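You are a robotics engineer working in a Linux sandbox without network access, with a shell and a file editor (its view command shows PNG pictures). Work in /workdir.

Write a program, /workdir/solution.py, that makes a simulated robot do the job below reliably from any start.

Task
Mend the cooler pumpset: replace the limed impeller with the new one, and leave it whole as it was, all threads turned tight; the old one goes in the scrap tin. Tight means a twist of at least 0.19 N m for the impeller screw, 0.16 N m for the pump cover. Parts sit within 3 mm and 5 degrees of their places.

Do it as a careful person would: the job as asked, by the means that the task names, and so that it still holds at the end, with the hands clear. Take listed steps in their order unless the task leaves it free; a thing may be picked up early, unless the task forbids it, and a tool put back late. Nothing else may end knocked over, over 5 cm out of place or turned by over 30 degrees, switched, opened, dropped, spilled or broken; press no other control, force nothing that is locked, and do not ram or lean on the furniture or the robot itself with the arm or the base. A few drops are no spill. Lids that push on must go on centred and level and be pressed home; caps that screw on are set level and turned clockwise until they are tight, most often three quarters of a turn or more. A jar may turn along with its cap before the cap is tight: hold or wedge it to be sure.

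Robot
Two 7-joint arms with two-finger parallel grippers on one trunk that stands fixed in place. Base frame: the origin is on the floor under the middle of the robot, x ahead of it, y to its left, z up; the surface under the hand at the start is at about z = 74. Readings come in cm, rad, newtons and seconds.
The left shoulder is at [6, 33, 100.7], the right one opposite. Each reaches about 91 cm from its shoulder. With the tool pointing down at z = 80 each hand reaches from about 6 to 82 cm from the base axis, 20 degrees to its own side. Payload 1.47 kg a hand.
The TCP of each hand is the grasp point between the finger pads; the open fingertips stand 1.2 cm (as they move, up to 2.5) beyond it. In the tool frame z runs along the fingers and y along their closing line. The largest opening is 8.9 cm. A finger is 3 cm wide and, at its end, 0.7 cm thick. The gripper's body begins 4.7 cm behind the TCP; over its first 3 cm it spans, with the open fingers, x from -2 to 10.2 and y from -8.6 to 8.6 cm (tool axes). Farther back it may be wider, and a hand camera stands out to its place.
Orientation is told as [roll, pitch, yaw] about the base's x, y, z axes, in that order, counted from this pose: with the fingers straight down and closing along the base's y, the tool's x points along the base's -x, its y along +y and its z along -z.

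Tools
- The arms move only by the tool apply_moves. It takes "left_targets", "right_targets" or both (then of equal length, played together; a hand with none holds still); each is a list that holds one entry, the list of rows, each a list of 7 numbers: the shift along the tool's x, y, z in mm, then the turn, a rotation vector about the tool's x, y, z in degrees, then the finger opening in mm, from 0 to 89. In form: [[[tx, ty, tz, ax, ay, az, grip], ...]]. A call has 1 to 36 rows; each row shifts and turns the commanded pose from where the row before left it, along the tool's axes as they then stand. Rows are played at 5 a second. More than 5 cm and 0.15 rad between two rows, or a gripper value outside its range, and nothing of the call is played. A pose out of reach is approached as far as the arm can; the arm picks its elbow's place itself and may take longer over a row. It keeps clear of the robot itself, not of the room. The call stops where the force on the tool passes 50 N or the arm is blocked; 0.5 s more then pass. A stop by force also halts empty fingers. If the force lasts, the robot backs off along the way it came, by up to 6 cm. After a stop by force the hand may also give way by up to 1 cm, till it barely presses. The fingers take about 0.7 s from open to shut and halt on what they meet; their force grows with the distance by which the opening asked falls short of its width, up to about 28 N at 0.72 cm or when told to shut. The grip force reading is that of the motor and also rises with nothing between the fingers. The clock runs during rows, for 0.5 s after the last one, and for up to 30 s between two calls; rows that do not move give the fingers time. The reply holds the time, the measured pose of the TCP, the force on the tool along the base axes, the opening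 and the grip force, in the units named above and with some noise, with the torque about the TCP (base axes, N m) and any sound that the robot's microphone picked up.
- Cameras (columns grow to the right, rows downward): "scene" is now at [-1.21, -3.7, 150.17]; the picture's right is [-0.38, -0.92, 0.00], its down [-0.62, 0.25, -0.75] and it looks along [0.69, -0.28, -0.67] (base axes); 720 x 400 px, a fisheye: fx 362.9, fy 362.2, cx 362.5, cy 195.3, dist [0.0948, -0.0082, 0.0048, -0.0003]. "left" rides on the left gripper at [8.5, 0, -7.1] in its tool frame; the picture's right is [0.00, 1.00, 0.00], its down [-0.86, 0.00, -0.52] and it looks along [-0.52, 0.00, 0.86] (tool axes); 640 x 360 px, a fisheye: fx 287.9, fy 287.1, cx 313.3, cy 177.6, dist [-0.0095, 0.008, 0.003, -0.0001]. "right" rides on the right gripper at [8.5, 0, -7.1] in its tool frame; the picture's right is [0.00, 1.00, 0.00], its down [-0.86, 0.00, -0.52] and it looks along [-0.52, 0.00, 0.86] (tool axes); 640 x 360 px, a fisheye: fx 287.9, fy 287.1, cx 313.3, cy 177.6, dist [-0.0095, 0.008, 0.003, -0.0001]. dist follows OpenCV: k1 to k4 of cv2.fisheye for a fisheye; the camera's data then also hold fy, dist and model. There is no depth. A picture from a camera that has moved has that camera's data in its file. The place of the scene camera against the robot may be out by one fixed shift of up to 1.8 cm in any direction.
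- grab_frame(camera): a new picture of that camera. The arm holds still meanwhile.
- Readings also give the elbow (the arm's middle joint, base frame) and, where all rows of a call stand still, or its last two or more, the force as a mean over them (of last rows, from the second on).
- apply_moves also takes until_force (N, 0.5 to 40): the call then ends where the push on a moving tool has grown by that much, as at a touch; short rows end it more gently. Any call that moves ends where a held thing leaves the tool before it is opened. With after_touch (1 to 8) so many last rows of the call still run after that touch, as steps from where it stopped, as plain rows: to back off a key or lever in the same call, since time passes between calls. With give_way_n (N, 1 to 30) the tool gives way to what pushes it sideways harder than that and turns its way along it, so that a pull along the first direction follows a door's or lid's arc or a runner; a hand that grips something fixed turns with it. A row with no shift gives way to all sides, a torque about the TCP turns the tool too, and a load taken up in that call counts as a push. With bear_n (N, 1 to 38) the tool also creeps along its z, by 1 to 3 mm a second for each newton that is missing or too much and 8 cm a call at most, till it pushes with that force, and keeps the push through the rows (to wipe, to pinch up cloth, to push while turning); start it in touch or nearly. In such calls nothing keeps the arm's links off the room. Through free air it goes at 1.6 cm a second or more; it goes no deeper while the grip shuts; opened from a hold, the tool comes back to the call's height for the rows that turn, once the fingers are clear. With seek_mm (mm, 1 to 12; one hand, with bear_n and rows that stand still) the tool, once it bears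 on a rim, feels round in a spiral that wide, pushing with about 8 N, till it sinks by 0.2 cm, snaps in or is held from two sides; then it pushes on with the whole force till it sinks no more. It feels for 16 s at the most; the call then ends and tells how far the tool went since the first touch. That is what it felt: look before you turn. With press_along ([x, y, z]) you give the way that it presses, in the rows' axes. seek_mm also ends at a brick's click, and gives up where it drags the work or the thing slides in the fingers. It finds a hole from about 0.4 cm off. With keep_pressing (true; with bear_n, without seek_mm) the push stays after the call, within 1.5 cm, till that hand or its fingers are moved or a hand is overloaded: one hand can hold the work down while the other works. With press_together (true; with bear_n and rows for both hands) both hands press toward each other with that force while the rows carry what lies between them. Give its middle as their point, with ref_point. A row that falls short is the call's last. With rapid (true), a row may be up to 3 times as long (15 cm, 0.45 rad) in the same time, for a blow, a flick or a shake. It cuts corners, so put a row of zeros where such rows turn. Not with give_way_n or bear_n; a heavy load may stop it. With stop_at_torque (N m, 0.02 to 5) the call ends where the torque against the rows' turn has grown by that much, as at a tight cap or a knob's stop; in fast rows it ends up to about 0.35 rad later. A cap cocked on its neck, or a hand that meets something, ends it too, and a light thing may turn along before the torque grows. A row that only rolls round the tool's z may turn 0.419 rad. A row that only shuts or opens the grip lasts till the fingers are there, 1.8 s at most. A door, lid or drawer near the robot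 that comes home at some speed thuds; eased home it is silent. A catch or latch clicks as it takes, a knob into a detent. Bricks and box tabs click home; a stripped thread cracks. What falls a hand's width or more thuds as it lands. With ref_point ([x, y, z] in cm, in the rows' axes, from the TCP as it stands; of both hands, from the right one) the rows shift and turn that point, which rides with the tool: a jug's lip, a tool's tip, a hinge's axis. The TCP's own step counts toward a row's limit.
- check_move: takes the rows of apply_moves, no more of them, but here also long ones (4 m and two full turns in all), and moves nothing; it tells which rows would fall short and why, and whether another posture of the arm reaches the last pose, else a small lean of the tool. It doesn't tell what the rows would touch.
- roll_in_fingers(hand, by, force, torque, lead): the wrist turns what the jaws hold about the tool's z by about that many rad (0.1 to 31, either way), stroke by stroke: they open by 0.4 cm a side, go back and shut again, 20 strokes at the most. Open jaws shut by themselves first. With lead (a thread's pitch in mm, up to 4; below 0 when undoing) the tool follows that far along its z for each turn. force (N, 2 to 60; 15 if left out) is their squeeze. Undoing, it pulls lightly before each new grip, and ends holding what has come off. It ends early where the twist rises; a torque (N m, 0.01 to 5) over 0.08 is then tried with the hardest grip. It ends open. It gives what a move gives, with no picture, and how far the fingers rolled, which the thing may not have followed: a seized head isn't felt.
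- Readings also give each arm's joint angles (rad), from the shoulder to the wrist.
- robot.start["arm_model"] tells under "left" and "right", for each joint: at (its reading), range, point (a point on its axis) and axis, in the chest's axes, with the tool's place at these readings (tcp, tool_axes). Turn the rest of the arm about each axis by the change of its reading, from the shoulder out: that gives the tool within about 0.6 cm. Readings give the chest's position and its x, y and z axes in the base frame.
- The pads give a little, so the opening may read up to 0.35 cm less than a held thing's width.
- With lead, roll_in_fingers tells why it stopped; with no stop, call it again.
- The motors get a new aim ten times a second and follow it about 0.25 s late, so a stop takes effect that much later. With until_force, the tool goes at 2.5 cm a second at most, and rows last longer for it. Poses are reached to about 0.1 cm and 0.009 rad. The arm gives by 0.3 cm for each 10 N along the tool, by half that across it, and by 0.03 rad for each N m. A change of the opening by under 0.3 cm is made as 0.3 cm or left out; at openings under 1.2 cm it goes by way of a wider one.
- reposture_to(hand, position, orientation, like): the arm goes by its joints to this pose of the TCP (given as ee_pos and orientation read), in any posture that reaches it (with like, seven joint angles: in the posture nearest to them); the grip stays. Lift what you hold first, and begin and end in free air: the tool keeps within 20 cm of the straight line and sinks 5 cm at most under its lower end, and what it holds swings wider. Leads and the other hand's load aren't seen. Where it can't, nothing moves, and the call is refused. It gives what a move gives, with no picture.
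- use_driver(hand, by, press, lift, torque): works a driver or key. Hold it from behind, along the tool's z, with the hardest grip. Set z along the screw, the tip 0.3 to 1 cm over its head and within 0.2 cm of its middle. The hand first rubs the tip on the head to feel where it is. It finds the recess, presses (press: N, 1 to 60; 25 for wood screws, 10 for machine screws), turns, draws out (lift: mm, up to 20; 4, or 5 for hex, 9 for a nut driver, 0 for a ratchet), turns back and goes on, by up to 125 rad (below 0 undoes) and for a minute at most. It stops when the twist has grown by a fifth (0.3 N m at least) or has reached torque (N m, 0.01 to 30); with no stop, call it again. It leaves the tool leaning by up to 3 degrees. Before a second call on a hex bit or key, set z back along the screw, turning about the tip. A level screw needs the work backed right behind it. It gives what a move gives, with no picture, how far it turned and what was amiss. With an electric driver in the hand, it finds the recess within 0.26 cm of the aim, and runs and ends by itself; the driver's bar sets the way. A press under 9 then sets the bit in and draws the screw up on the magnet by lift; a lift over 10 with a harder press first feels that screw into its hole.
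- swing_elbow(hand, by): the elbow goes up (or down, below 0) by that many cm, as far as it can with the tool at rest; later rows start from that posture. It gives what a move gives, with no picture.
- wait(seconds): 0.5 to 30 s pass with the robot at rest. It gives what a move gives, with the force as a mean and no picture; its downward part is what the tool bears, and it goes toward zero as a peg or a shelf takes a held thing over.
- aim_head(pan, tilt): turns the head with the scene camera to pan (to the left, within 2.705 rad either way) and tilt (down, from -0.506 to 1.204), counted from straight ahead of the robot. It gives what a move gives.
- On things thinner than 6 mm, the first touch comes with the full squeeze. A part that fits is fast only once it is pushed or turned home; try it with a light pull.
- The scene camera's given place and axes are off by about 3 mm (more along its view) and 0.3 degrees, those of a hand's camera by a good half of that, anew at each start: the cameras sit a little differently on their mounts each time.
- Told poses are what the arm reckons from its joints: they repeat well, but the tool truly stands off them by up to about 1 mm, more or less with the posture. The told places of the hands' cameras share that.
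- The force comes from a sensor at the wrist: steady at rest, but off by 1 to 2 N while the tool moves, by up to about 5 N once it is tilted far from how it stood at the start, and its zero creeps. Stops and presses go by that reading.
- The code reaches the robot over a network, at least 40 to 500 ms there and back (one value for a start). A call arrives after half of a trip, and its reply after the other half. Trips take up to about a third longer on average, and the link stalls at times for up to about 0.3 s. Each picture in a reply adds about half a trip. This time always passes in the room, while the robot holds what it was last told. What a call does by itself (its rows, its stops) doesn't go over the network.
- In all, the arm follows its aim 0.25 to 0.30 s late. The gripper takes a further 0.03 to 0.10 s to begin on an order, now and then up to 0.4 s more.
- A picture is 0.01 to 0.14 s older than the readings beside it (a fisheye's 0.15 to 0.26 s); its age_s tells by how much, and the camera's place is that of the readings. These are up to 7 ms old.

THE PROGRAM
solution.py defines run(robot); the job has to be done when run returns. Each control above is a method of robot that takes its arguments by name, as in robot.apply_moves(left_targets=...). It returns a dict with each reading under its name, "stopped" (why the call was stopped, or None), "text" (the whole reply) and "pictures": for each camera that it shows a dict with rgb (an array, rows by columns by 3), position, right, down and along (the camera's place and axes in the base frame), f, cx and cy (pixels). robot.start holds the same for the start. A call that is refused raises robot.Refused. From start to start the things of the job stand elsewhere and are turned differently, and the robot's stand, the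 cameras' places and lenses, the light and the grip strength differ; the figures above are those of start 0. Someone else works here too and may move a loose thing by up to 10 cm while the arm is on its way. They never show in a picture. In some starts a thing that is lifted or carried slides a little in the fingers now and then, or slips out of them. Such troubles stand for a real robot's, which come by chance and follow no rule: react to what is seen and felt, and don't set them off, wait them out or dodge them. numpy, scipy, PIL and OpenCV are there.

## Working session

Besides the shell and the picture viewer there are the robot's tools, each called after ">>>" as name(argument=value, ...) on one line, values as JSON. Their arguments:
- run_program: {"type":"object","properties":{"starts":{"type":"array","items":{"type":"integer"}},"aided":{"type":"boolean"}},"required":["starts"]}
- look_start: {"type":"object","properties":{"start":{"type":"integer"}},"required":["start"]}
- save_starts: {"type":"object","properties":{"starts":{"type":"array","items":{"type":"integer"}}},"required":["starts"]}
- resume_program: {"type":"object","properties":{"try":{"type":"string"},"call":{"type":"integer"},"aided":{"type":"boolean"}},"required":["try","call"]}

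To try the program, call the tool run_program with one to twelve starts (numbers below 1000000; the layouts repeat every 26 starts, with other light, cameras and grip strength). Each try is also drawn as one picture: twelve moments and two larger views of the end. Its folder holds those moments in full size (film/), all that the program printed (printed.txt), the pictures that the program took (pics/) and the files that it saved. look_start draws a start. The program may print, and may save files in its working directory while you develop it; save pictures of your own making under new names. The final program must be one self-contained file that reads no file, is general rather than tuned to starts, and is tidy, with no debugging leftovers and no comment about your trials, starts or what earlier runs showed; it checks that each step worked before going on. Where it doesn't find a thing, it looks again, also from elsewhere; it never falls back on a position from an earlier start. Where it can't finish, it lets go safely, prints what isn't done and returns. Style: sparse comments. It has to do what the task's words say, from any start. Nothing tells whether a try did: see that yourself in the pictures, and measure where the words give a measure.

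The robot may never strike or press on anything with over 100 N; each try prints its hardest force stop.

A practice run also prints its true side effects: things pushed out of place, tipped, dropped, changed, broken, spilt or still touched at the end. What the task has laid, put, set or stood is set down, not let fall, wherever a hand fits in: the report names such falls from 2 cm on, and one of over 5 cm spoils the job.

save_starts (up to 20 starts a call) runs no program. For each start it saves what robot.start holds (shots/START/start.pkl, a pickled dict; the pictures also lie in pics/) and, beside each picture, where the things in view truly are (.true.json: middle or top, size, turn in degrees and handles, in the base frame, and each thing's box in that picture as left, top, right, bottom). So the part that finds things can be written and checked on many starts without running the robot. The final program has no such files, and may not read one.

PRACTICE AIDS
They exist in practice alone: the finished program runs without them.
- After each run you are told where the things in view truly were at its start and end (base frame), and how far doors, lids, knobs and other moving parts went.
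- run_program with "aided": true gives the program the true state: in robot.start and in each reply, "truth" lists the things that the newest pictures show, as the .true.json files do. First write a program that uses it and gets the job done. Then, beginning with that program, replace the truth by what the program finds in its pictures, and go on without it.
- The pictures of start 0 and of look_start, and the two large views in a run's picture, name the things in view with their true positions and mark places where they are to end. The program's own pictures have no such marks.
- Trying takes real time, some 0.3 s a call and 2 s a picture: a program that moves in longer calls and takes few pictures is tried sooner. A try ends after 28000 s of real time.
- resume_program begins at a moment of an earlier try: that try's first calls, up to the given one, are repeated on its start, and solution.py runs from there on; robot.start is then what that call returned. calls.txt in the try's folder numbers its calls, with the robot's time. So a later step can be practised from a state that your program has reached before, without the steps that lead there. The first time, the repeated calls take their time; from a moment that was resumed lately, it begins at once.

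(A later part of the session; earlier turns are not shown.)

```bash
cd /workdir; cat src/d_hands.py
```

```text
class Handling(Bench):
    """Picking things up, putting them down, and getting back what has fallen."""
    PITCHES = (-65, 30)

    def plan_grip(self, arm, part, turn):
        """The cost and pose of the best grip from above; with a turn, the hand is upright and can turn so far."""
        low, high = arm.yaws(part.at)
        yaws = np.arange(low - 15, high - turn - 44, 15)
        if part is self.driver:
            yaws = [low - 15 + (self.flats - turn - low + 15) % 180]
        options = []
        for pitch in [0] if turn else [0, 8, -8, 16, -16, 24, -24, 32, -32]:
            for yaw in yaws:
                poses = [pitched(yaw + some, pitch).placing(2.5 * UP, part.at + (part.grip - 2.5) * UP)
                         for some in np.arange(0, turn + 1, 45)]
                if arm.stretch(poses[0].raised(2.5)) <= arm.REACH:
                    room = min(self.room(pose, part.width + 2.0, part) for pose in poses)
                    cost = abs(pitch) / 16 + 2 * max(2.5 - room, 0) + abs(yaw + turn - high + 60) / 600
                    options.append((cost + arm.misgiving(poses[0]) / 4, poses[0]))
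        return min(options, key=lambda option: option[0], default=(np.inf, None))

    def shut(self, arm, part, *moves):
        arm.go(*moves, 0.0)
        if not arm.holds(part.width):
            arm.release()
            raise part.lose(arm.pose.beyond(part.grip - part.middle), f'the fingers missed the {part.name}')

    def centre(self, arm, part, pose):
        """Grips twice, a quarter turn apart, which centres a loose part in the hand and the hand on a fast one."""
        moves = []
        for turn in (90, 0):
            self.shut(arm, part, *moves)
            closing = pose.axes[:, 1]
            pose = replace(pose, p=pose.p + closing * ((arm.pose.p - pose.p) @ closing), yaw=pose.yaw + turn)
            moves = [part.width + 1.4, replace(arm.aim, yaw=pose.yaw), pose, None]
        return pose

    def hold(self, arm, part, pose):
        arm.load, part.state = Load(part, pose, pose.beyond(2.5) - (part.grip - 2.5) * UP), 'held'

    def take(self, arm, part, centred=True):
        for _ in range(4):
            cost, pose = self.plan_grip(arm, part, 90 * centred)
            log('plan', part.name, cost, pose)
            if cost > 6:
                raise Trouble(f'there is no room to grip the {part.name}')
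            arm.opening = part.width + 2.2
            self.travel(arm, pose.raised(max(6.0, 10.0 - part.grip)))
            before = part.at
            if self.sight(arm, part):
                break
        else:
            raise Trouble(f'the {part.name} does not stay in its place')
        pose = replace(pose, p=pose.p + part.at - before)
        if part is self.driver:
            pose.yaw += (self.flats - pose.yaw + 45) % 90 - 45
        arm.go(pose.raised(part.height - part.grip + 3.5), step=2.0)
        if arm.lower(pose, force=5.0, step=0.5) > 0.4:
            raise part.lose(part.at + part.middle * UP, f'the fingers met something above the {part.name}')
        if centred:
            pose = self.centre(arm, part, pose)
        else:
            self.shut(arm, part)
        self.hold(arm, part, pose)

    def grips_across(self, part, foot, axis):
        """Ways to grip a fallen part round its body, with their cost; those that can turn it upright are cheap."""
        middle, depth = foot + part.middle * axis, part.middle * axis[2] + part.sink(axis[2]) - 0.15
        pitches = range(self.PITCHES[0], 1 if part is self.screw else self.PITCHES[1] + 1, 5)
        for arm, skew, pitch in product(self.arms, range(0, 360, 30 if part.height < 4 else 180), pitches):
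            # The lowest corner of the fingers goes down to whatever the part lies on.
            level, steep = abs(heading(pitch)[:2]) + 1e-6
            inward = min(0.45 if part is self.screw else 1.5, 0.5 * depth / steep)
            offset = np.array([(1.5 - inward) * (1 if pitch > 0 else -1), 0,
                               tip_reach(2 * part.radius) - min(2.0, (depth - inward * steep) / level)])
            low, high = arm.yaws(middle)
            yaw = low - 15 + (np.degrees(np.arctan2(axis[1], axis[0])) + skew - low + 15) % 360
            pose = pitched(yaw, pitch).placing(offset, middle)
            if yaw <= high + 15 and arm.stretch(pose.raised(3.0)) <= arm.REACH:
                load = Load(part, pose, foot, axis)
                cost = self.tilt_left(load) / 15 if self.rights(arm, load) else 5 + self.tilt_left(load) / 30 + 5 * load.skew
                cost += 4 * max(1.5 - self.room(pose, 2 * part.radius + 2.0, part), 0) + arm.strain(pose) / 2
                yield cost + abs(pitch) / 40 + 0.5 * arm.parked, arm, pose

    def take_across(self, part, foot, axis):
        grips = self.grips_across(part, foot, axis)
        cost, arm, pose = min(grips, key=lambda grip: grip[0], default=(np.inf, None, None))
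        log('across', part.name, np.degrees(np.arccos(axis[2])), cost, pose, pose and Load(part, pose, foot, axis).slant, pose and Load(part, pose, foot, axis).skew)
        if cost > 30:
            raise Trouble(f'there is no room to grip the fallen {part.name}')
        arm.opening = min(2 * part.radius + 2.0, 8.9)
        self.travel(arm, pose.raised(part.radius + 3.5))
        gap = arm.lower(pose, force=3.0, step=0.35, short=0.4 * part.radius)
        if gap > 0.6 * part.radius:
            raise arm.held_up(f'the fingers met something above the fallen {part.name}')
        arm.go(arm.aim.raised(0.15 * (gap > 0.1)), 0.0)
        if not 1.0 < arm.width / part.radius < 2.4:
            arm.release()
            raise arm.held_up(f'the fingers missed the fallen {part.name}')
        arm.load = Load(part, replace(pose, p=arm.pose.p), foot, axis)
        return arm

    def tilt_left(self, load):
        return abs(load.slant + np.clip(-load.slant, *self.PITCHES))

    def rights(self, arm, load):
        """Whether the hand can lean so far that the part goes into its hole, or comes upright when it is let go."""
        part = load.part
        if load.skew > 0.2 or part is self.driver and arm is self.left:
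            return False
        bears = {self.driver: 3, self.screw: 15}.get(part, 0.7 * np.degrees(np.arctan2(part.radius, part.middle)))
        return self.tilt_left(load) < bears

    def plan_put(self, arm, spot, upright=True):
        """The pose that stands the load on the spot, or lays it so that a leaning hand can come at it."""
        part, slant = arm.load.part, arm.load.slant
        pitch = np.clip(np.sign(slant) * (0 if upright else 60 if part is self.screw else 90) - slant, *self.PITCHES)
        foot = spot + part.sink(np.cos(np.radians(slant + pitch))) * UP * (abs(slant + pitch) > 1)
        low, high = arm.yaws(spot)
        yaws = np.clip(arm.load.yaw + np.arange(-360, 361, 15), low - 15, high - 45)

        def cost(yaw, lean):
            pose = pitched(yaw, lean).placing(arm.load.foot, foot)
            return (2 * max(2.5 - self.room(pose, arm.width + 1.6, part), 0) + abs(yaw - arm.load.yaw) / 300
                    + abs(lean) / 60 * (arm.strain(pose) + max(abs(arm.stretch(pose.raised(3.0)) - 53) - 8, 0))
                    + arm.misgiving(pose) / 4)

        leans = [pitch] if upright else [pitch, pitch, *self.PITCHES]
        yaw = min(yaws, key=lambda one: sum(cost(one, lean) for lean in leans))
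        return pitched(yaw, pitch).placing(arm.load.foot, foot)

    def let_go(self, arm, spot):
        part = arm.load.part
        if part.state == 'held':
            part.state, part.at = 'laid', spot
        else:
            part.at = arm.aim.beyond(1.0)
        arm.release(arm.within_reach(arm.aim.raised(max(part.height - part.grip + 4.0, 3.0))))

    def put(self, arm, spot, upright=True):
        part = arm.load.part
        pose = arm.within_reach(self.plan_put(arm, spot, upright))
        self.travel(arm, pose.raised(3.0), step=3.0)
        gap = arm.lower(pose, force=2.5, step=0.3, past=1.5, short=0.5)
        log('put', part.name, spot, gap)
        self.let_go(arm, spot)

    def put_in_hole(self, arm, foot):
        """Slides the load down a hole, feeling about for it if need be; returns whether it went in."""
        part = arm.load.part
        pose = self.plan_put(arm, foot)
        self.travel(arm, pose.raised(part.entry + 2.5), step=3.0)
        for shift in (0, 0.6, -0.6, 1.2, -1.2) if part is self.driver else (0, 0.3, -0.3):
            trial = replace(pose, p=pose.p + shift * heading(pose.yaw))
            arm.go(arm.aim.raised(0.4 * bool(shift)), replace(trial, p=np.append(trial.p[:2], arm.aim.p[2] + 0.4)))
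            gap = arm.lower(trial, force=1.3 * part.entry, step=0.07 * part.entry, past=0.6, short=0.3 * part.entry)
            if gap > 0.3 * part.entry and part is self.driver:
                arm.go(None, None, None, bear_n=5, seek_mm=5, press_along=(-UP @ trial.axes).tolist())
                gap = arm.lower(arm.aim.raised(pose.p[2] - arm.z), force=6.0, step=0.3, past=0.6, short=1.2)
            log('hole', part.name, shift, gap)
            if gap < 0.65 * part.entry:
                self.let_go(arm, foot)
                part.state, part.at = 'laid' if part is self.driver else 'riding', foot
                return True
        return False

    def put_away(self, arm):
        part = arm.load.part
        upright = self.rights(arm, arm.load)
        if part in (self.driver, self.screw):
            hole = self.holster if part is self.driver else self.old.at + (part.seat - self.old.seat) * UP
            if upright and self.put_in_hole(arm, hole):
                return
            part.state, upright = 'lost', False
        if part is self.driver and arm is self.left:
            spot = self.free_spot(self.arms, gap=14.0)
        elif part.state == 'lost':
            spot = self.free_spot([arm], gap=15.0)
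        elif part in (self.strainer, self.cover) and arm is self.worker:
            spot = self.free_spot([arm], alone=True)
        else:
            spot = self.free_spot(self.arms if part is self.old else [arm, self.worker])
        self.put(arm, spot, upright)

    def shift(self, part):
        """Moves a part to where there is room round it."""
        arm = min(self.arms, key=lambda one: self.plan_grip(one, part, 0)[0] + (one is not self.worker))
        self.take(arm, part, centred=False)
        self.put_away(arm)

    def recover(self, part):
        if part is self.tin:
            at, score = part.fit(self.overview(), BENCH, TABLE)
            if score > 0.3:
                part.state, part.at = 'laid', at
            return
        if part is self.screw:
            self.old.at = self.old.fit(self.look_round(self.old.at + UP), around(self.old.at, 12.0), TABLE)[0]
        foot, axis = self.find(part)
        if part is self.driver and axis[2] > 0.95 and apart(foot, self.holster) < 2:
            part.state, part.at = 'laid', self.holster
        elif part.seat and axis[2] > 0.95 and np.linalg.norm(foot - self.seat(part)) < 1.2:
            part.state = 'fitted'
        elif axis[2] < 0.99 or part is self.driver:
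            self.put_away(self.take_across(part, foot, axis))
        else:
            part.state, part.at = 'laid', foot + part.middle * (axis - UP)
            if part.at[2] < TABLE + 0.8:
                part.at[2] = TABLE
            else:
                self.shift(part)

    def empty_hands(self):
        for arm in self.arms:
            if arm.load and arm.load.part.state != 'fitted':
                self.put_away(arm)
            elif arm.opening == 0 and arm.width > 0.3:
                arm.release()

    def clear_up(self):
        self.empty_hands()
        for part in self.parts:
            for _ in range(4):
                if part.state == 'lost':
                    self.recover(part)
            if part.state == 'lost':
                raise Trouble(f'the {part.name} does not come upright')
```

```bash
cd /workdir; cat src/e_job.py; cat src/z_dev.py src/t_drops.py
```

```text
class Job(Handling):
    """The steps of the repair. Each may leave a part in the hand, and each can be begun again after trouble."""

    def over_seat(self, part, height=0.0, below_top_yaw=0.0):
        yaw = self.worker.yaws(self.pump)[1] - below_top_yaw
        return Pose(self.seat(part) + (part.grip + height) * UP, yaw)

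    def hover(self, part, below_top_yaw):
        self.worker.opening = part.width + 1.6
        self.travel(self.worker, self.over_seat(part, part.height - part.grip + 4.4, below_top_yaw))

    def feel_top(self, part):
        """How far the part stands proud of its seat, felt with the shut fingertips."""
        arm = self.worker
        pose = Pose(self.seat(part) + (part.height + 2.44) * UP, arm.aim.yaw)
        arm.go(pose.raised(1.0), None, 0.0, step=2.0)
        proud = arm.lower(pose, force=2.0, step=0.12, past=0.8, short=part.rest + 0.2)
        arm.go(pose.raised(proud + 0.6))
        log('top', part.name, proud)
        if not -0.35 < proud < part.rest + 0.3:
            raise part.lose(self.seat(part) + part.middle * UP, f'the {part.name} does not sit on the pump')
        return proud

    def pinch(self, arm, pose):
        """Sets the fingertips down on the screw's flange and shuts them on its low head."""
        gap = arm.lower(pose, force=2.0, step=0.08, past=0.35, short=0.3)
        if arm.go(arm.aim.raised(-0.05), 0.0, empty=True):
            arm.go(0.0)
        return gap

    def regrip(self, part, height, below_top_yaw):
        """Takes a new hold of a part on the pump; returns how high it stands."""
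        arm, pose = self.worker, self.over_seat(part, height, below_top_yaw)
        if part is self.screw:
            lifted = replace(arm.aim, p=pose.p + 0.3 * UP)
            arm.go(1.35, lifted, replace(lifted, yaw=pose.yaw), None)
            height += self.pinch(arm, pose)
            log('screw height', height)
            return height
        moves = [part.width + 1.2, replace(arm.aim, yaw=pose.yaw)]
        if arm.z > pose.p[2] + 0.6:
            arm.go(*moves)
            moves = []
            if arm.lower(pose, force=5.0, step=0.5) > 0.4:
                raise part.lose(self.seat(part) + part.middle * UP, f'the fingers met something above the {part.name}')
        self.shut(arm, part, *moves, pose, None)
        return height

    def stroke(self, part, angle, **options):
        """Turns the gripped part along its thread, clockwise if the angle is positive."""
        arm, start = self.worker, self.worker.aim
        goal = replace(start.raised(-part.thread * angle / 360), yaw=start.yaw - angle)
        stopped = arm.go(goal, empty=True, **options)
        return start.yaw - arm.pose.yaw, stopped

    def is_free(self, part):
        """Whether the gripped part follows a light pull."""
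        arm = self.worker
        if not arm.holds(part.width):
            return False
        arm.go(arm.aim.raised(0.22), None, None, empty=True)
        if arm.read('force')[2] < -2.2 or not arm.holds(part.width):
            return False
        return not arm.go(arm.aim.raised(0.3), step=0.1, until_force=2.5) and arm.holds(part.width)

    def unscrew(self, part):
        """Turns the part back with the fingers; returns whether it came free."""
        self.hover(part, 300)
        height = max(self.feel_top(part), 0)
        for count in range(12):
            height = self.regrip(part, height, 300)
            if count >= 3 and height < 0.15:
                break
            turned = -self.stroke(part, -300)[0] * self.worker.holds(part.width)
            height = min(height + turned / 360 * part.thread, part.rest)
            if height > 0.8 * part.rest and self.is_free(part):
                return True
        return False

    def lift_off(self, part, force):
        arm = self.worker
        self.hold(arm, part, arm.aim)
        clear = arm.within_reach(self.over_seat(part, part.entry + 0.2, arm.yaws(self.pump)[1] - arm.aim.yaw))
        if all(arm.go(clear, step=0.3, until_force=force) for _ in range(3)):
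            part.state = 'fitted'
            raise Trouble(f'the {part.name} does not come off')

    def insert(self, part):
        """Lowers the held part onto the pump, as far as it goes by itself."""
        arm, pose = self.worker, self.over_seat(part, part.rest)
        self.travel(arm, pose.raised(part.entry - part.rest + 1.5), step=3.0)
        gap = arm.lower(pose, force=2.5, step=0.08 * part.entry, past=0.9)
        log('insert', part.name, gap)
        if gap > 0.25:
            arm.go(None, None, None, bear_n=5, seek_mm=4)
            gap = arm.z - pose.p[2]
            log('seek', gap)
        if gap > 0.3:
            raise part.lose(None, f'the {part.name} does not go into its place')
        part.state = 'fitted'

    def set_on(self, part):
        """Ends with the part resting on the pump and the fingers round it."""
        if part.state == 'fitted':
            self.hover(part, 0)
            self.regrip(part, part.rest, 0)
            return
        if self.plan_grip(self.worker, part, 90)[0] > 2:
            self.shift(part)
        self.take(self.worker, part)
        self.insert(part)

    def drive(self, angle, **options):
        """Works the screwdriver on the screw; returns whether it turned so far or, with a torque, came tight."""
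        arm, part = self.right, self.driver
        self.take(arm, part)
        if arm.width > 3.27:
            self.flats += 90
            self.let_go(arm, self.holster)
            self.take(arm, part)
        self.holster = arm.aim.beyond(part.grip)
        arm.go(arm.within_reach(arm.aim.raised(part.entry + 0.7)), step=1.0)
        recess = self.seat(self.screw) + (self.screw.height - 0.2) * UP
        for short in (0.0, 0.15, 0.0, 0.25):
            aim = recess - short * heading(arm.bearing(recess))
            pose = arm.within_reach(Pose(aim + part.grip * UP, arm.yaws(aim)[1]), 63.3)
            over = [pose.placing((part.grip + height) * UP, aim) for height in (3.4, 0.85)]
            self.travel(arm, over[0], step=3.0)
            early = arm.lower(over[1], force=3.0, step=0.4, short=0.15)
            if early > 1.0:
                raise Trouble('the screwdriver has slid in the fingers')
            arm.go(pose.placing((part.grip + 0.85 + (early + 0.6) * (early > 0.15)) * UP, aim), None, None)
            reply = self.link.call('use_driver', hand=arm.name, by=np.radians(angle), press=10, lift=4, **options)
            arm.resync()
            arm.check_load()
            why = reply['stopped'] or ''
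            log('tip', arm.pose.beyond(part.grip) - self.seat(self.screw))
            if apart(arm.pose.beyond(part.grip), recess) < 0.45:
                if 'twist' in why or 'torque' in why if options else not why:
                    return True
        return False

    def survey(self):
        views = self.overview()
        wanted = {self.strainer: TABLE + self.strainer.seat, self.driver: TABLE + 0.76, self.new: TABLE, self.tin: TABLE}
        for part, z in wanted.items():
            at, score = part.fit(views, BENCH, z)
            log('survey', part.name, at, score)
            if score > 0.3:
                part.at = at
        for part in wanted:
            if part.at is None:
                raise Trouble(f'the {part.name} is not to be seen')
        self.pump = self.strainer.at - self.strainer.seat * UP
        self.holster = self.driver.at
        self.worker = self.left if self.pump[1] > 2.0 else self.right

    def locate_pump(self):
        arm, part = self.worker, self.strainer
        part.at, arm.opening = self.seat(part), part.width + 2.6
        self.travel(arm, self.over_seat(part, 3.5, 90))
        self.sight(arm, part)
        self.pump = part.at - part.seat * UP
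        self.pump[2] += self.feel_top(part)
        for _ in range(3):
            pose = self.over_seat(part, 0, 90)
            arm.go(part.width + 2.0, replace(arm.aim, yaw=pose.yaw))
            if arm.lower(pose, force=5.0, step=0.5) > 0.4:
                raise Trouble('the fingers met something above the strainer')
            self.pump[:2] = self.centre(arm, part, pose).p[:2]
            log('pump', self.pump)
            if apart(self.pump, pose.p) < 0.2:
                break

    def remove_strainer(self):
        if self.strainer.state == 'fitted':
            if apart(self.worker.aim.p, self.pump) > 0.5 or self.worker.opening == 0:
                self.hover(self.strainer, 0)
            self.regrip(self.strainer, 0, 0)
            self.lift_off(self.strainer, 40)

    def remove_cover(self):
        if self.cover.state == 'fitted':
            if not self.unscrew(self.cover):
                raise Trouble('the cover does not come undone')
            self.lift_off(self.cover, 10)

    def loosen_screw(self):
        if not self.drive(-140):
            raise Trouble('the screwdriver does not turn the screw')

    def remove_impeller(self):
        """The screw is undone with the fingers, and then rides off loose in the impeller's bore."""
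        arm, part = self.worker, self.old
        if part.state != 'fitted':
            return
        self.screw.state = 'fitted'
        if not self.unscrew(self.screw):
            arm.release()
            self.loosen_screw()
            raise Trouble('the screw was still too tight for the fingers')
        arm.lower(replace(self.over_seat(self.screw, self.screw.rest), yaw=arm.aim.yaw), force=2.0, step=0.08, past=0.1)
        self.regrip(part, 0, 0)
        self.screw.state, self.screw.at = 'riding', None
        self.lift_off(part, 10)

    def fit_impeller(self):
        self.set_on(self.new)
        self.worker.release()
        if self.feel_top(self.new) > 0.15:
            raise self.new.lose(self.seat(self.new), 'the new impeller stands proud')

    def pick_screw(self):
        arm, part = self.worker, self.screw
        if self.plan_grip(arm, self.old, 90)[0] > 2:
            self.shift(self.old)
        for _ in range(4):
            pose, stood = self.plan_grip(arm, self.old, 90)[1], self.old.at
            if pose is None:
                raise Trouble('the screw is out of reach')
            arm.opening = 2.2
            self.travel(arm, pose.raised(6.0))
            if self.sight(arm, self.old):
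                break
        if apart(stood, self.old.at) < 0.3:
            self.old.at = stood
        pose = replace(pose, p=self.old.at + (part.seat - self.old.seat + part.grip) * UP)
        arm.go(pose.raised(1.5), step=2.0)
        arm.lower(pose.raised(0.08), force=3.0, step=0.3)
        pose.yaw += 90
        arm.go(0.9, 2.2, replace(arm.aim, yaw=pose.yaw), 0.9, 1.35, pose.raised(0.25), None)
        self.pinch(arm, pose)
        if arm.width < 0.3:
            raise part.lose(part.at, 'the screw is no longer in the limed impeller')
        if not arm.holds(part.width):
            raise Trouble('the fingers missed the screw')
        self.hold(arm, part, pose)

    def fit_screw(self):
        arm, part = self.worker, self.screw
        if part.state == 'fitted':
            self.hover(part, 0)
            height = self.regrip(part, max(self.feel_top(part), 0), 0)
        else:
            self.pick_screw()
            try:
                arm.go(arm.aim.raised(1.8), step=0.5)
                self.insert(part)
            except Trouble:
                # A screw that slips right over a bore is felt for there first.
                for state, place in (('riding', self.old.at), ('fitted', self.pump)):
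                    if not arm.load and apart(part.at, place) < 1.0:
                        part.state = state
                raise
            arm.go(arm.aim.raised(-0.05))
            arm.load, height = None, part.rest
        for _ in range(10):
            turned, stopped = self.stroke(part, 300, stop_at_torque=0.08)
            height = max(height - part.thread * turned / 360, 0)
            if stopped and height < 0.1:
                break
            height = self.regrip(part, height, 0)
        arm.release()
        if self.feel_top(part) > 0.15:
            raise Trouble('the screw has not run in')

    def tighten_screw(self):
        if not self.drive(720, torque=0.38):
            raise Trouble('the screw did not come tight')

    def fit_cover(self):
        part = self.cover
        self.set_on(part)
        done = 0.0
        for _ in range(8):
            angle, pace = (217, 23.5) if done < 600 else (140, 4.0)
            turned, tight = self.stroke(part, angle, roll=pace, stop_at_torque=0.28)
            done += turned
            if tight:
                break
            self.regrip(part, max(part.rest - part.thread * done / 360, 0), 0)
        log('cover', done)
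        self.worker.release()
        if self.feel_top(part) > 0.12 or not tight:
            self.remove_cover()
            raise Trouble('the cover did not run down tight')

    def fit_strainer(self):
        arm, part = self.worker, self.strainer
        self.set_on(part)
        arm.go(arm.aim.raised(-3.4), step=0.15, until_force=36)
        arm.resync()
        if self.is_free(part):
            raise Trouble('the strainer has not snapped on')
        arm.release()
        if self.feel_top(part) > 0.12:
            raise Trouble('the strainer stands proud')

    def scrap_old(self):
        part = self.old
        arm = min(self.arms, key=lambda one: apart(one.shoulder, self.tin.at))
        if self.plan_grip(arm, part, 0)[0] > 2 and apart(part.at, self.tin.at) > 7:
            self.shift(part)
        self.take(arm, part, centred=False)
        for _ in range(4):
            self.travel(arm, self.plan_put(arm, self.tin.at).raised(9.0), step=3.0)
            if self.sight(arm, self.tin):
                break
        self.put(arm, self.tin.at + 0.4 * UP)
        self.travel(arm, Pose(part.at + 13 * UP, arm.aim.yaw))
        self.sight(arm, self.tin)
        self.sight(arm, part)
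        if apart(part.at, self.tin.at) > 4.0:
            raise Trouble('the limed impeller is not in the tin')

    def stand_back(self):
        self.empty_hands()
        for arm in self.arms:
            self.park(arm)


def run(robot):
    job = Job(robot)
    steps = [job.survey, job.locate_pump, job.remove_strainer, job.remove_cover, job.loosen_screw,
             job.remove_impeller, job.fit_impeller, job.fit_screw, job.tighten_screw, job.fit_cover,
             job.fit_strainer, job.scrap_old, job.stand_back]
    failures = 0
    while steps and failures < 8:
        try:
            job.clear_up()
            log('STEP', steps[0].__name__)
            steps[0]()
            steps, failures = steps[1:], 0
        except Trouble as trouble:
            print(f'Trouble: {trouble}.')
            log('TROUBLE', trouble)
            failures += 1
    if steps:
        print('Not done:', ', '.join(step.__name__.replace('_', ' ') for step in steps))
        if job.holster is not None:
            with suppress(Trouble):
                job.stand_back()


# ---------------- development wrapper ----------------
import traceback
_f = open('log.txt', 'w')
_print = print
def _p(*a):
    _print(*a, file=_f, flush=True)
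np.set_printoptions(precision=2, suppress=True)
_state = {'n': 0, 'clock': 0, 'seen': {}}

def log(*a):
    _p('   >>', *[round(v, 2) if isinstance(v, float) else v for v in a])

class _Spy:
    def __init__(s, robot):
        s.r = robot; s.start = robot.start; s.Refused = robot.Refused; s.rel = {}; s.last = robot.start; s.h = 'right'
    def __getattr__(s, name):
        f = getattr(s.r, name)
        def g(**kw):
            rep = f(**kw)
            _state['n'] += 1
            h = kw.get('hand') or ('left' if 'left_targets' in kw else 'right' if 'right_targets' in kw else s.h)
            s.h = h
            opts = {k: (round(float(v), 2) if isinstance(v, float) else v) for k, v in kw.items() if not k.endswith('_targets') and k not in ('hand', 'position', 'orientation', 'like')}
            if 'left_ee_pos' in rep:
                s.last = rep
                n = len(kw.get(h + '_targets', [[]])[0])
                ex = [l for l in rep['text'].split('\n') if l and not l.startswith(('left_', 'right_', 'chest', 'head', 'clock', 'stopped: stopped in', 'stopped in', 'left joints allow', 'right joints allow'))]
                st = (rep['stopped'] or '').replace('the force on the tool changed by as much as was asked', 'TOUCH').split('; the commanded')[0]
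                _p(_state['n'], 't%.1f' % rep['clock'], h[0].upper(), name if name != 'apply_moves' else 'r%d' % n, opts or '', rep[h + '_ee_pos'],
                      np.round(np.degrees(rep[h + '_orientation']), 1), 'F', rep[h + '_force'], 'Tz', rep[h + '_torque'][2], 'w', rep[h + '_grip_width'], 'J', ' '.join('%.1f' % v for v in rep[h + '_joint angles']), st, *ex)
            else:
                _p(_state['n'], name, opts)
            p = np.array(s.last[h + '_ee_pos']); R = Rotation.from_euler('xyz', s.last[h + '_orientation']).as_matrix() * [-1, 1, -1]
            for t in rep.get('truth', []) or []:
                if 'centre' not in t: continue
                c = np.array(t['centre']); key = (tuple(t['centre']), t.get('tilt'))
                if _state['seen'].get(t['name']) != key:
                    _state['seen'][t['name']] = key
                    rel = (c - p) @ R
                    _p('        T', t['name'], t['centre'], 'tilt', t.get('tilt'), 'yaw', t['yaw'], ('rel %s' % rel) if np.linalg.norm(rel) < 8 else '')
            return rep
        return g

_run = run
def run(robot):
    try:
        _run(_Spy(robot))
    except Exception:
        _p(traceback.format_exc())
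        print(traceback.format_exc().splitlines()[-1])
        for c in ('left', 'right', 'scene'): robot.grab_frame(camera=c)


_go, _job = Arm.go, run
_plan = {}

def go(self, *moves, **options):
    load = self.load
    if load and len(moves) > 5 and not options.get('empty') and _plan.get(load.part.name):
        if _plan[load.part.name].pop(0):
            poses = [m for m in moves if m is not None]
            k = int(_plan['rng'].uniform(0.15, 0.75) * len(poses))
            _go(self, *poses[:k + 1], **options)
            log('DROP', load.part.name, self.pose.p)
            _go(self, min(self.width + 2.5, 8.9), poses[min(k + 1, len(poses) - 1)], None, None, **options)
            raise load.part.lose(np.append(self.pose.p[:2], TABLE + 2), 'dropped on purpose')
    return _go(self, *moves, **options)

Arm.go = go

def run(robot):
    rng = _plan['rng'] = np.random.default_rng(int(abs(robot.start['left_ee_pos'][0] * 1000 + robot.start['right_ee_pos'][2] * 37000)))
    _plan['screw'] = [1]
    for name in rng.choice(['strainer', 'cover', 'limed impeller', 'new impeller', 'screwdriver'], 2, replace=False):
        _plan[name] = [0, 1] if rng.random() < 0.4 and name != 'new impeller' else [1]
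    log('PLAN', _plan)
    _job(robot)
```

```bash
cd /workdir; ls runs | tail -14; cat ev.py lg.py ed.py; for s in 338 354; do echo == $s; python3 ev.py 023_start$s - 90 | cut -c1-230; done
```

```text
022_start322
022_start328
023_start338
023_start342
023_start345
023_start347
023_start350
023_start351
023_start354
023_start355
023_start357
023_start359
023_start360
023_start362
import sys,re
# events of a run: python3 ev.py 022_start290 [from-text] [max]
L=open(f'runs/{sys.argv[1]}/log.txt').read().split('\n'); n=0; out=[]; T={}
names={'strainer':'pump strainer','cover':'pump cover','limed':'limed impeller','new':'new impeller','screw':'impeller screw','screwdriver':'stubby screwdriver'}
on=len(sys.argv)<3 or sys.argv[2]=='-'; last=None
for l in L:
    if not on and sys.argv[2] in l: on=True
    m=re.match(r'(\d+) ',l)
    if m: n=int(m[1])
    m=re.match(r'\s+T (.*?) (\[.*?\]) tilt (\S+)',l)
    if m: T[m[1]]=m[2].replace(',','')+'t'+m[3]
    if not on: continue
    if 'passed its limit' in l or 'left the tool' in l: out.append(f'{n}:'+('FORCE' if 'limit' in l else 'LEFT'))
    m=re.match(r'\s+>> (\w+) (.*)',l)
    if not m: continue
    k,r=m[1],re.sub(r'\s+',' ',m[2]).replace('[ ','[').replace(' ]',']')
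    r=re.sub(r'(\.\d)\d+',r'\1',r) if k!='find' else r
    if k in('STEP','DROP','GONE','TROUBLE','hole'): s=f'{k} {r[:70]}'
    elif k=='find':
        w=r.split()[0]; v=re.findall(r'\[.*?\]|None',r); ax=v[2]
        import numpy as np
        t='' if ax=='None' else 't%d'%np.degrees(np.arccos(float(ax[1:-1].split()[2])))
        s='find%s %s%s s%s (T%s)'%('O' if v[0]=='None' else '',re.sub(r'(\.\d)\d+',r'\1',v[1]),t,r.split()[-1],T.get(names[w]))
    elif k=='across':
        s='across '+re.sub(r'Pose\(p=array\((.*?)\), yaw=np.float64\((.*?)\), tilt=array\((.*?)\)\)',r'y\2 tl\3',r.split(' ',2 if 'impeller' in r else 1)[-1]).replace(',','')
    elif k=='put': s='put '+r.split('[')[1]
    else: continue
    if s!=last: out.append(f'{n}:{s}')
    last=s
print('\n'.join(out[:int(sys.argv[3]) if len(sys.argv)>3 else 999]))
import sys,re
f=sys.argv[1]; L=open(f'runs/{f}/log.txt').read().split('Traceback')[0].split('\n')
a=sys.argv[2] if len(sys.argv)>2 else '-20'; n=int(sys.argv[3]) if len(sys.argv)>3 else 999
i=len(L)+int(a) if a.startswith('-') else next(k for k,l in enumerate(L) if (l.startswith(a+' ') if a.isdigit() else a in l))
for l in L[max(i,0):i+n]:
    if re.match(r'\s+T (leaflet|oil can)',l): continue
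    l=re.sub(r' +',' ',l).replace("'",'').replace('stopped in row','@').replace(' (right hand)','').replace(' (left hand)','').replace('until_force','uf').replace('stubby screwdriver','drv').replace(', ',' ')
    if 'J' not in sys.argv: l=re.sub(r' J( -?\d\.\d){7}','',l)
    print(l[:260])
def sub(f,a,b,n=1):
    s=open('src/'+f).read()
    assert s.count(a)==n,(f,a,s.count(a))
    open('src/'+f,'w').write(s.replace(a,b))
def span(f,a,b,new):
    s=open('src/'+f).read()
    i=s.index(a); j=s.index(b,i) if b else len(s)
    open('src/'+f,'w').write(s[:i]+new+s[j:])
== 338
0:STEP survey
6:STEP locate_pump
19:STEP remove_strainer
23:put 56. -22. 74.] -0.0
24:STEP remove_cover
41:DROP cover [52.1 -7.6 97.2]
42:TROUBLE dropped on purpose
48:find [51.7 -7.7 74.0]t0 s0.67 (T[51.6 -7.8 75.9]t0)
48:STEP loosen_screw
62:hole screwdriver 0 0.0
63:STEP remove_impeller
105:put 46. 2. 74.] 0.0
106:STEP fit_impeller
113:DROP new impeller [45.9 -17.7 82.6]
114:TROUBLE dropped on purpose
120:find [45.2 -18.0 74.0]t0 s0.6 (T[45.3 -18.2 75.4]t0)
120:STEP fit_impeller
132:STEP fit_screw
141:DROP screw [65. -5.0 98.3]
142:TROUBLE dropped on purpose
142:STEP fit_screw
146:TROUBLE the screw does not sit on the pump
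158:find [71.4 2.4 73.4]t0 s0.39 (T[62.4 14.7 74.9]t60)
165:findO [21. -47.9 73.4]t0 s0.64 (T[62.4 14.7 74.9]t60)
174:find [21. -46.8 73.4]t0 s0.23 (T[62.4 14.7 74.9]t60)
181:findO [21.5 9.2 73.4]t0 s0.61 (T[62.4 14.7 74.9]t60)
190:find [21. 17.3 73.4]t0 s0.19 (T[62.4 14.7 74.9]t60)
197:findO [21. -37.5 73.4]t0 s0.65 (T[62.4 14.7 74.9]t60)
205:TROUBLE the right arm did not get where it should
254:find [21. -50.4 73.4]t0 s0.22 (T[62.4 14.7 74.9]t60)
261:findO [21. -47.6 73.4]t0 s0.75 (T[62.4 14.7 74.9]t60)
270:find [21. -50.7 73.4]t0 s0.22 (T[62.4 14.7 74.9]t60)
277:findO [49.2 2.2 73.4]t0 s0.55 (T[62.4 14.7 74.9]t60)
286:find [47.8 3.3 73.4]t0 s0.35 (T[62.4 14.7 74.9]t60)
293:findO [21.5 -5.3 73.4]t0 s0.54 (T[62.4 14.7 74.9]t60)
302:find [31.9 -10.1 73.4]t0 s0.2 (T[62.4 14.7 74.9]t60)
309:findO [21.2 7.5 73.4]t0 s0.59 (T[62.4 14.7 74.9]t60)
317:find [21. 16.2 73.4]t0 s0.19 (T[62.4 14.7 74.9]t60)
324:findO [21.2 -24.1 73.4]t0 s0.59 (T[62.4 14.7 74.9]t60)
329:TROUBLE the left arm did not get where it should
== 354
0:STEP survey
6:STEP locate_pump
19:STEP remove_strainer
23:put 50. 8. 74.] 0.0
24:STEP remove_cover
42:put 54. 18. 74.] 0.0
43:STEP loosen_screw
62:hole screwdriver 0 0.1
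63:STEP remove_impeller
105:DROP limed impeller [61.2 3.3 98.9]
106:TROUBLE dropped on purpose
112:find [53.8 12.4 74.2]t8 s0.47 (T[53.7 12.5 75.4]t0)
118:find [53.8 12.5 74.0]t0 s0.63 (T[53.7 12.5 75.4]t0)
118:STEP fit_impeller
125:DROP new impeller [52.5 -2.7 88.0]
126:TROUBLE dropped on purpose
132:find [53.1 -1.4 74.0]t0 s0.63 (T[53.0 -1.5 75.4]t0)
132:STEP fit_impeller
134:TROUBLE there is no room to grip the new impeller
134:STEP fit_impeller
141:put 52. -8. 74.] 0.0
155:STEP fit_screw
162:put 52. -8. 74.] 0.0
170:TROUBLE the screw is no longer in the limed impeller
184:findO [21.5 14.5 73.4]t0 s0.61 (T[51.1 -10.9 74.5]t60)
194:find [21. 22.0 73.4]t0 s0.18 (T[51.1 -10.9 74.5]t60)
201:findO [50.1 -11.8 73.4]t0 s0.64 (T[51.1 -10.9 74.5]t60)
210:find [51.8 -11.5 73.4]t0 s0.43 (T[51.1 -10.9 74.5]t60)
217:findO [21.2 45.8 73.4]t0 s0.6 (T[51.1 -10.9 74.5]t60)
226:find [21. 45.8 73.4]t0 s0.29 (T[51.1 -10.9 74.5]t60)
233:findO [21.2 -55.7 73.4]t0 s0.59 (T[51.1 -10.9 74.5]t60)
241:find [21.5 -54.9 73.4]t0 s0.23 (T[51.1 -10.9 74.5]t60)
248:findO [21.2 -11.2 73.4]t0 s0.58 (T[51.1 -10.9 74.5]t60)
257:find [21. -4.8 73.4]t0 s0.2 (T[51.1 -10.9 74.5]t60)
264:findO [21.5 31.6 73.4]t0 s0.54 (T[51.1 -10.9 74.5]t60)
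270:TROUBLE the left arm did not get where it should
282:TROUBLE the right arm did not get where it should
```

```bash
cd /workdir; for s in 342 345 350 351; do echo == $s; python3 ev.py 023_start$s - 70 | grep -v STEP | cut -c1-170; done
```

```text
== 342
23:put 56. 22. 74.] 0.0
42:put 50. 12. 74.] 0.1
58:hole screwdriver 0 -0.0
103:put 52. -10. 74.] 0.0
125:DROP screw [52.0 -2.1 90.2]
126:TROUBLE dropped on purpose
139:find [52.0 -2. 73.4]t0 s1.06 (T[52.0 -2.0 74.8]t0)
145:across 133.0 7.2 y-30.0 tl[0. 0. 0.] 133.0 0.0
150:put 56. -34. 74.] 0.1
163:find [56.5 -33.3 73.4]t0 s1.37 (T[56.0 -33.2 74.5]t61)
169:across 61.0 0.0 y-260.0 tl[-0. -0. 0.] 61.0 0.0
177:hole screw 0 0.5
186:TROUBLE the fingers missed the screw
259:hole screwdriver 0 0.0
268:DROP cover [62.9 5.9 97.8]
269:TROUBLE dropped on purpose
275:find [66.7 3.0 77.3]t111 s0.3 (T[19.0 34.8 73.5]t163)
282:findO [67.6 -21.3 83.6]t132 s0.31 (T[19.0 34.7 73.5]t163)
290:find [73.3 -19.0 76.8]t87 s0.25 (T[19.0 34.7 73.4]t163)
297:findO [73.4 -27.2 79.5]t139 s0.18 (T[19.0 34.6 73.5]t163)
303:findO None s0.0 (T[19.0 34.6 73.5]t163)
309:findO [76.1 -31.4 76.8]t91 s0.51 (T[19.0 34.6 73.5]t163)
318:find [71.2 -22.9 76.8]t88 s0.21 (T[19.0 34.6 73.5]t163)
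325:findO [86.2 -50.9 82.8]t109 s0.52 (T[19.0 34.6 73.5]t163)
325:TROUBLE a place is out of reach of the right arm
== 345
23:put 50. -10. 74.] 0.0
42:put 56. -34. 74.] 0.0
57:hole screwdriver 0 -0.0
100:put 52. 4. 74.] 0.0
107:DROP new impeller [53.6 -15.0 88.7]
108:TROUBLE dropped on purpose
114:find [53.7 -15.0 74.0]t0 s0.4 (T[53.7 -14.9 75.4]t0)
121:findO None s0.0 (T[53.7 -14.9 75.4]t0)
145:findO [50.5 -16.9 81.9]t165 s0.53 (T[53.7 -14.9 75.4]t0)
154:find None s0.0 (T[53.7 -14.9 75.4]t0)
161:findO [56.2 -15.8 75.8]t109 s0.39 (T[53.7 -14.9 75.4]t0)
170:find None s0.0 (T[53.7 -14.9 75.4]t0)
177:findO None s0.0 (T[53.7 -14.9 75.4]t0)
189:TROUBLE the new impeller is not to be found
195:findO [53.4 -14.8 74.1]t0 s0.47 (T[53.7 -14.9 75.4]t0)
204:find [53.7 -15.0 74.]t0 s0.52 (T[53.7 -14.9 75.4]t0)
211:put 40. 4. 74.] 0.0
231:TROUBLE the fingers missed the screw
241:DROP screw [57.0 -1.0 91.4]
242:TROUBLE dropped on purpose
255:find [56.8 -0.8 73.4]t0 s0.67 (T[57.0 -1.0 74.8]t0)
261:across 180.0 8.8 y300.0 tl[0. 0. 0.] 180.0 0.0
267:put 58. 42. 74.] -0.1
280:find [58.2 41.1 73.4]t0 s1.62 (T[58.0 41.2 74.5]t61)
286:across 61.0 0.0 y260.0 tl[0. -0. 0.] 61.0 0.0
295:hole screw 0 0.5
352:TROUBLE the screw has not run in
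359:LEFT
399:hole screwdriver 0 -0.0
426:DROP strainer [52.6 -9.9 102.9]
427:TROUBLE dropped on purpose
433:find [52.5 -10.0 74.]t0 s0.58 (T[52.6 -10.0 77.8]t0)
440:put 58. -28. 74.] 0.0
465:put 65.7 22.3 74.4] 0.0
== 350
27:put 56. -22. 74.] 0.0
46:put 50. -8. 74.] 0.0
59:DROP screwdriver [67.6 -22.1 89.2]
60:TROUBLE dropped on purpose
66:find [61.2 -10.9 78.0]t106 s0.24 (T[66.3 -18.1 75.2]t135)
73:findO [69.2 -21.5 74.2]t79 s0.36 (T[66.3 -18.1 75.2]t135)
82:find [61.9 -11.3 77.9]t106 s0.22 (T[66.3 -18.1 75.2]t135)
89:findO None s0.0 (T[66.3 -18.1 75.2]t135)
101:findO [58.2 -13.6 83.2]t113 s0.38 (T[66.3 -18.1 75.2]t135)
109:find None s0.0 (T[66.3 -18.1 75.2]t135)
116:findO [57.5 -5.0 84.6]t122 s0.35 (T[66.3 -18.1 75.2]t135)
125:find None s0.0 (T[66.3 -18.1 75.2]t135)
132:findO [53.3 -0.5 88.7]t127 s0.28 (T[66.3 -18.1 75.2]t135)
141:find None s0.0 (T[66.3 -18.1 75.2]t135)
148:findO [63.3 -11.4 77.4]t102 s0.34 (T[66.3 -18.1 75.2]t135)
148:TROUBLE the screwdriver is not to be found
157:find [63.0 -10.9 79.4]t117 s0.24 (T[66.3 -18.1 75.2]t135)
164:findO [59.1 -7.1 82.3]t116 s0.24 (T[66.3 -18.1 75.2]t135)
173:find None s0.0 (T[66.3 -18.1 75.2]t135)
180:findO None s0.0 (T[66.3 -18.1 75.2]t135)
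192:findO [62.6 -10.8 76.1]t74 s0.47 (T[66.3 -18.1 75.2]t135)
201:find None s0.0 (T[66.3 -18.1 75.2]t135)
208:findO [64.0 -13.9 76.4]t50 s0.35 (T[66.3 -18.1 75.2]t135)
217:find None s0.0 (T[66.3 -18.1 75.2]t135)
224:findO [55.9 -10.2 90.3]t129 s0.21 (T[66.3 -18.1 75.2]t135)
232:find None s0.0 (T[66.3 -18.1 75.2]t135)
239:findO None s0.0 (T[66.3 -18.1 75.2]t135)
239:TROUBLE the screwdriver is not to be found
245:findO [69.1 -21.7 74.2]t79 s0.43 (T[66.3 -18.1 75.2]t135)
254:find [62.2 -11.1 77.6]t103 s0.24 (T[66.3 -18.1 75.2]t135)
261:findO None s0.0 (T[66.3 -18.1 75.2]t135)
279:findO [61.4 -11.8 79.0]t84 s0.39 (T[66.3 -18.1 75.2]t135)
287:find None s0.0 (T[66.3 -18.1 75.2]t135)
294:findO [57.8 -5.2 84.6]t123 s0.37 (T[66.3 -18.1 75.2]t135)
303:find None s0.0 (T[66.3 -18.1 75.2]t135)
310:findO [53.4 0.1 88.2]t118 s0.27 (T[66.3 -18.1 75.2]t135)
319:find None s0.0 (T[66.3 -18.1 75.2]t135)
326:findO [63.5 -11.3 77.0]t99 s0.35 (T[66.3 -18.1 75.2]t135)
326:TROUBLE the screwdriver is not to be found
335:find [63.0 -10.9 79.3]t117 s0.24 (T[66.3 -18.1 75.2]t135)
342:findO [59.0 -7.4 82.2]t116 s0.24 (T[66.3 -18.1 75.2]t135)
351:find None s0.0 (T[66.3 -18.1 75.2]t135)
358:findO None s0.0 (T[66.3 -18.1 75.2]t135)
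370:findO [62.4 -10.9 76.0]t73 s0.49 (T[66.3 -18.1 75.2]t135)
379:find None s0.0 (T[66.3 -18.1 75.2]t135)
386:findO [63.5 -13.1 76.8]t49 s0.33 (T[66.3 -18.1 75.2]t135)
395:find None s0.0 (T[66.3 -18.1 75.2]t135)
402:findO [51.9 -9. 87.2]t106 s0.2 (T[66.3 -18.1 75.2]t135)
411:find None s0.0 (T[66.3 -18.1 75.2]t135)
418:findO None s0.0 (T[66.3 -18.1 75.2]t135)
418:TROUBLE the screwdriver is not to be found
424:findO [69.0 -21.8 74.2]t79 s0.41 (T[66.3 -18.1 75.2]t135)
433:find [61.9 -11.3 78.0]t106 s0.23 (T[66.3 -18.1 75.2]t135)
440:findO None s0.0 (T[66.3 -18.1 75.2]t135)
458:findO [61.1 -11.9 79.4]t85 s0.39 (T[66.3 -18.1 75.2]t135)
467:find None s0.0 (T[66.3 -18.1 75.2]t135)
474:findO [58.2 -6. 83.8]t122 s0.36 (T[66.3 -18.1 75.2]t135)
483:find None s0.0 (T[66.3 -18.1 75.2]t135)
490:findO [53.9 -0.7 87.5]t118 s0.28 (T[66.3 -18.1 75.2]t135)
499:find None s0.0 (T[66.3 -18.1 75.2]t135)
506:findO [65.4 -10.6 74.2]t79 s0.34 (T[66.3 -18.1 75.2]t135)
506:TROUBLE the screwdriver is not to be found
514:find [62.7 -10.9 79.2]t116 s0.25 (T[66.3 -18.1 75.2]t135)
521:findO [60.4 -18.3 84.1]t137 s0.24 (T[66.3 -18.1 75.2]t135)
530:find None s0.0 (T[66.3 -18.1 75.2]t135)
== 351
22:DROP strainer [63.8 -12.1 104.0]
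23:TROUBLE dropped on purpose
29:find [53.6 -22.2 80.8]t141 s0.74 (T[54.3 -24.6 77.7]t142)
35:find [53.7 -22.2 80.8]t142 s0.76 (T[54.3 -24.6 77.7]t142)
35:across 141.9 7.3 y-256.1 tl[29.1 7.1 -0.] 111.9 0.0
40:put 44. 0. 74.] 0.0
47:find [44.1 0.3 77.4]t90 s0.85 (T[46.8 -2.6 77.5]t90)
47:across 90.0 0.6 y-227.1 tl[18.3 17.  -0.] 65.0 0.0
51:LEFT
51:TROUBLE the right arm did not get where it should
52:LEFT
52:TROUBLE the strainer slipped out of the fingers
58:find [43.0 1.3 77.4]t90 s0.87 (T[45.8 -1.5 77.5]t90)
58:across 89.8 1.1 y135.1 tl[17.6 17.7 -0.] 64.8 0.0
63:LEFT
63:TROUBLE the strainer slipped out of the fingers
69:find [45.5 1.4 74.0]t0 s0.7 (T[45.5 1.7 77.8]t0)
75:find [45.4 1.8 74.]t0 s0.61 (T[45.5 1.7 77.8]t0)
94:put 56. -28. 74.] 0.0
109:hole screwdriver 0 0.0
156:put 50. -10. 74.] 0.0
163:DROP new impeller [63.6 4.7 82.7]
164:TROUBLE dropped on purpose
171:find [62.0 4.8 74.0]t0 s0.53 (T[62.0 4.8 75.4]t0)
191:FORCE
194:DROP screw [49.9 -9.9 90.3]
195:TROUBLE dropped on purpose
207:find [59.3 -1.4 73.4]t0 s0.29 (T[49.5 -9.9 76.5]t0)
214:findO [25.7 54. 73.4]t0 s0.65 (T[49.5 -9.9 76.5]t0)
223:find [27.4 55.6 73.4]t0 s0.31 (T[49.5 -9.9 76.5]t0)
230:findO [31.3 56.2 73.4]t0 s0.66 (T[49.5 -9.9 76.5]t0)
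239:find [31.9 55.6 73.4]t0 s0.3 (T[49.5 -9.9 76.5]t0)
246:findO [21. -13.4 73.4]t0 s0.55 (T[49.5 -9.9 76.5]t0)
255:find [21. -5.6 73.4]t0 s0.21 (T[49.5 -9.9 76.5]t0)
262:findO [21. -2.2 73.4]t0 s0.62 (T[49.5 -9.9 76.5]t0)
270:find [21. -3.1 73.4]t0 s0.21 (T[49.5 -9.9 76.5]t0)
277:findO [21. 47.2 73.4]t0 s0.63 (T[49.5 -9.9 76.5]t0)
286:find [21.2 46.7 73.4]t0 s0.24 (T[49.5 -9.9 76.5]t0)
293:findO [21. -33.9 73.4]t0 s0.52 (T[49.5 -9.9 76.5]t0)
293:TROUBLE the screw is not to be found
303:TROUBLE the right arm did not get where it should
367:find [21.5 -26.6 73.4]t0 s0.21 (T[49.5 -9.9 76.5]t0)
374:findO [21. -2.2 73.4]t0 s0.64 (T[49.5 -9.9 76.5]t0)
383:find [21.5 2.7 73.4]t0 s0.2 (T[49.5 -9.9 76.5]t0)
390:findO [31.3 56.2 73.4]t0 s0.71 (T[49.5 -9.9 76.5]t0)
399:find [31.6 55.9 73.4]t0 s0.33 (T[49.5 -9.9 76.5]t0)
406:findO [21. -13.7 73.4]t0 s0.57 (T[49.5 -9.9 76.5]t0)
415:find [21.2 -14.3 73.4]t0 s0.2 (T[49.5 -9.9 76.5]t0)
422:findO [25.4 54.5 73.4]t0 s0.64 (T[49.5 -9.9 76.5]t0)
431:find [23.2 55.6 73.4]t0 s0.27 (T[49.5 -9.9 76.5]t0)
438:findO [21. 47.2 73.4]t0 s0.58 (T[49.5 -9.9 76.5]t0)
447:find [21.2 47.2 73.4]t0 s0.26 (T[49.5 -9.9 76.5]t0)
454:findO [21. 5.8 73.4]t0 s0.52 (T[49.5 -9.9 76.5]t0)
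454:TROUBLE the screw is not to be found
```

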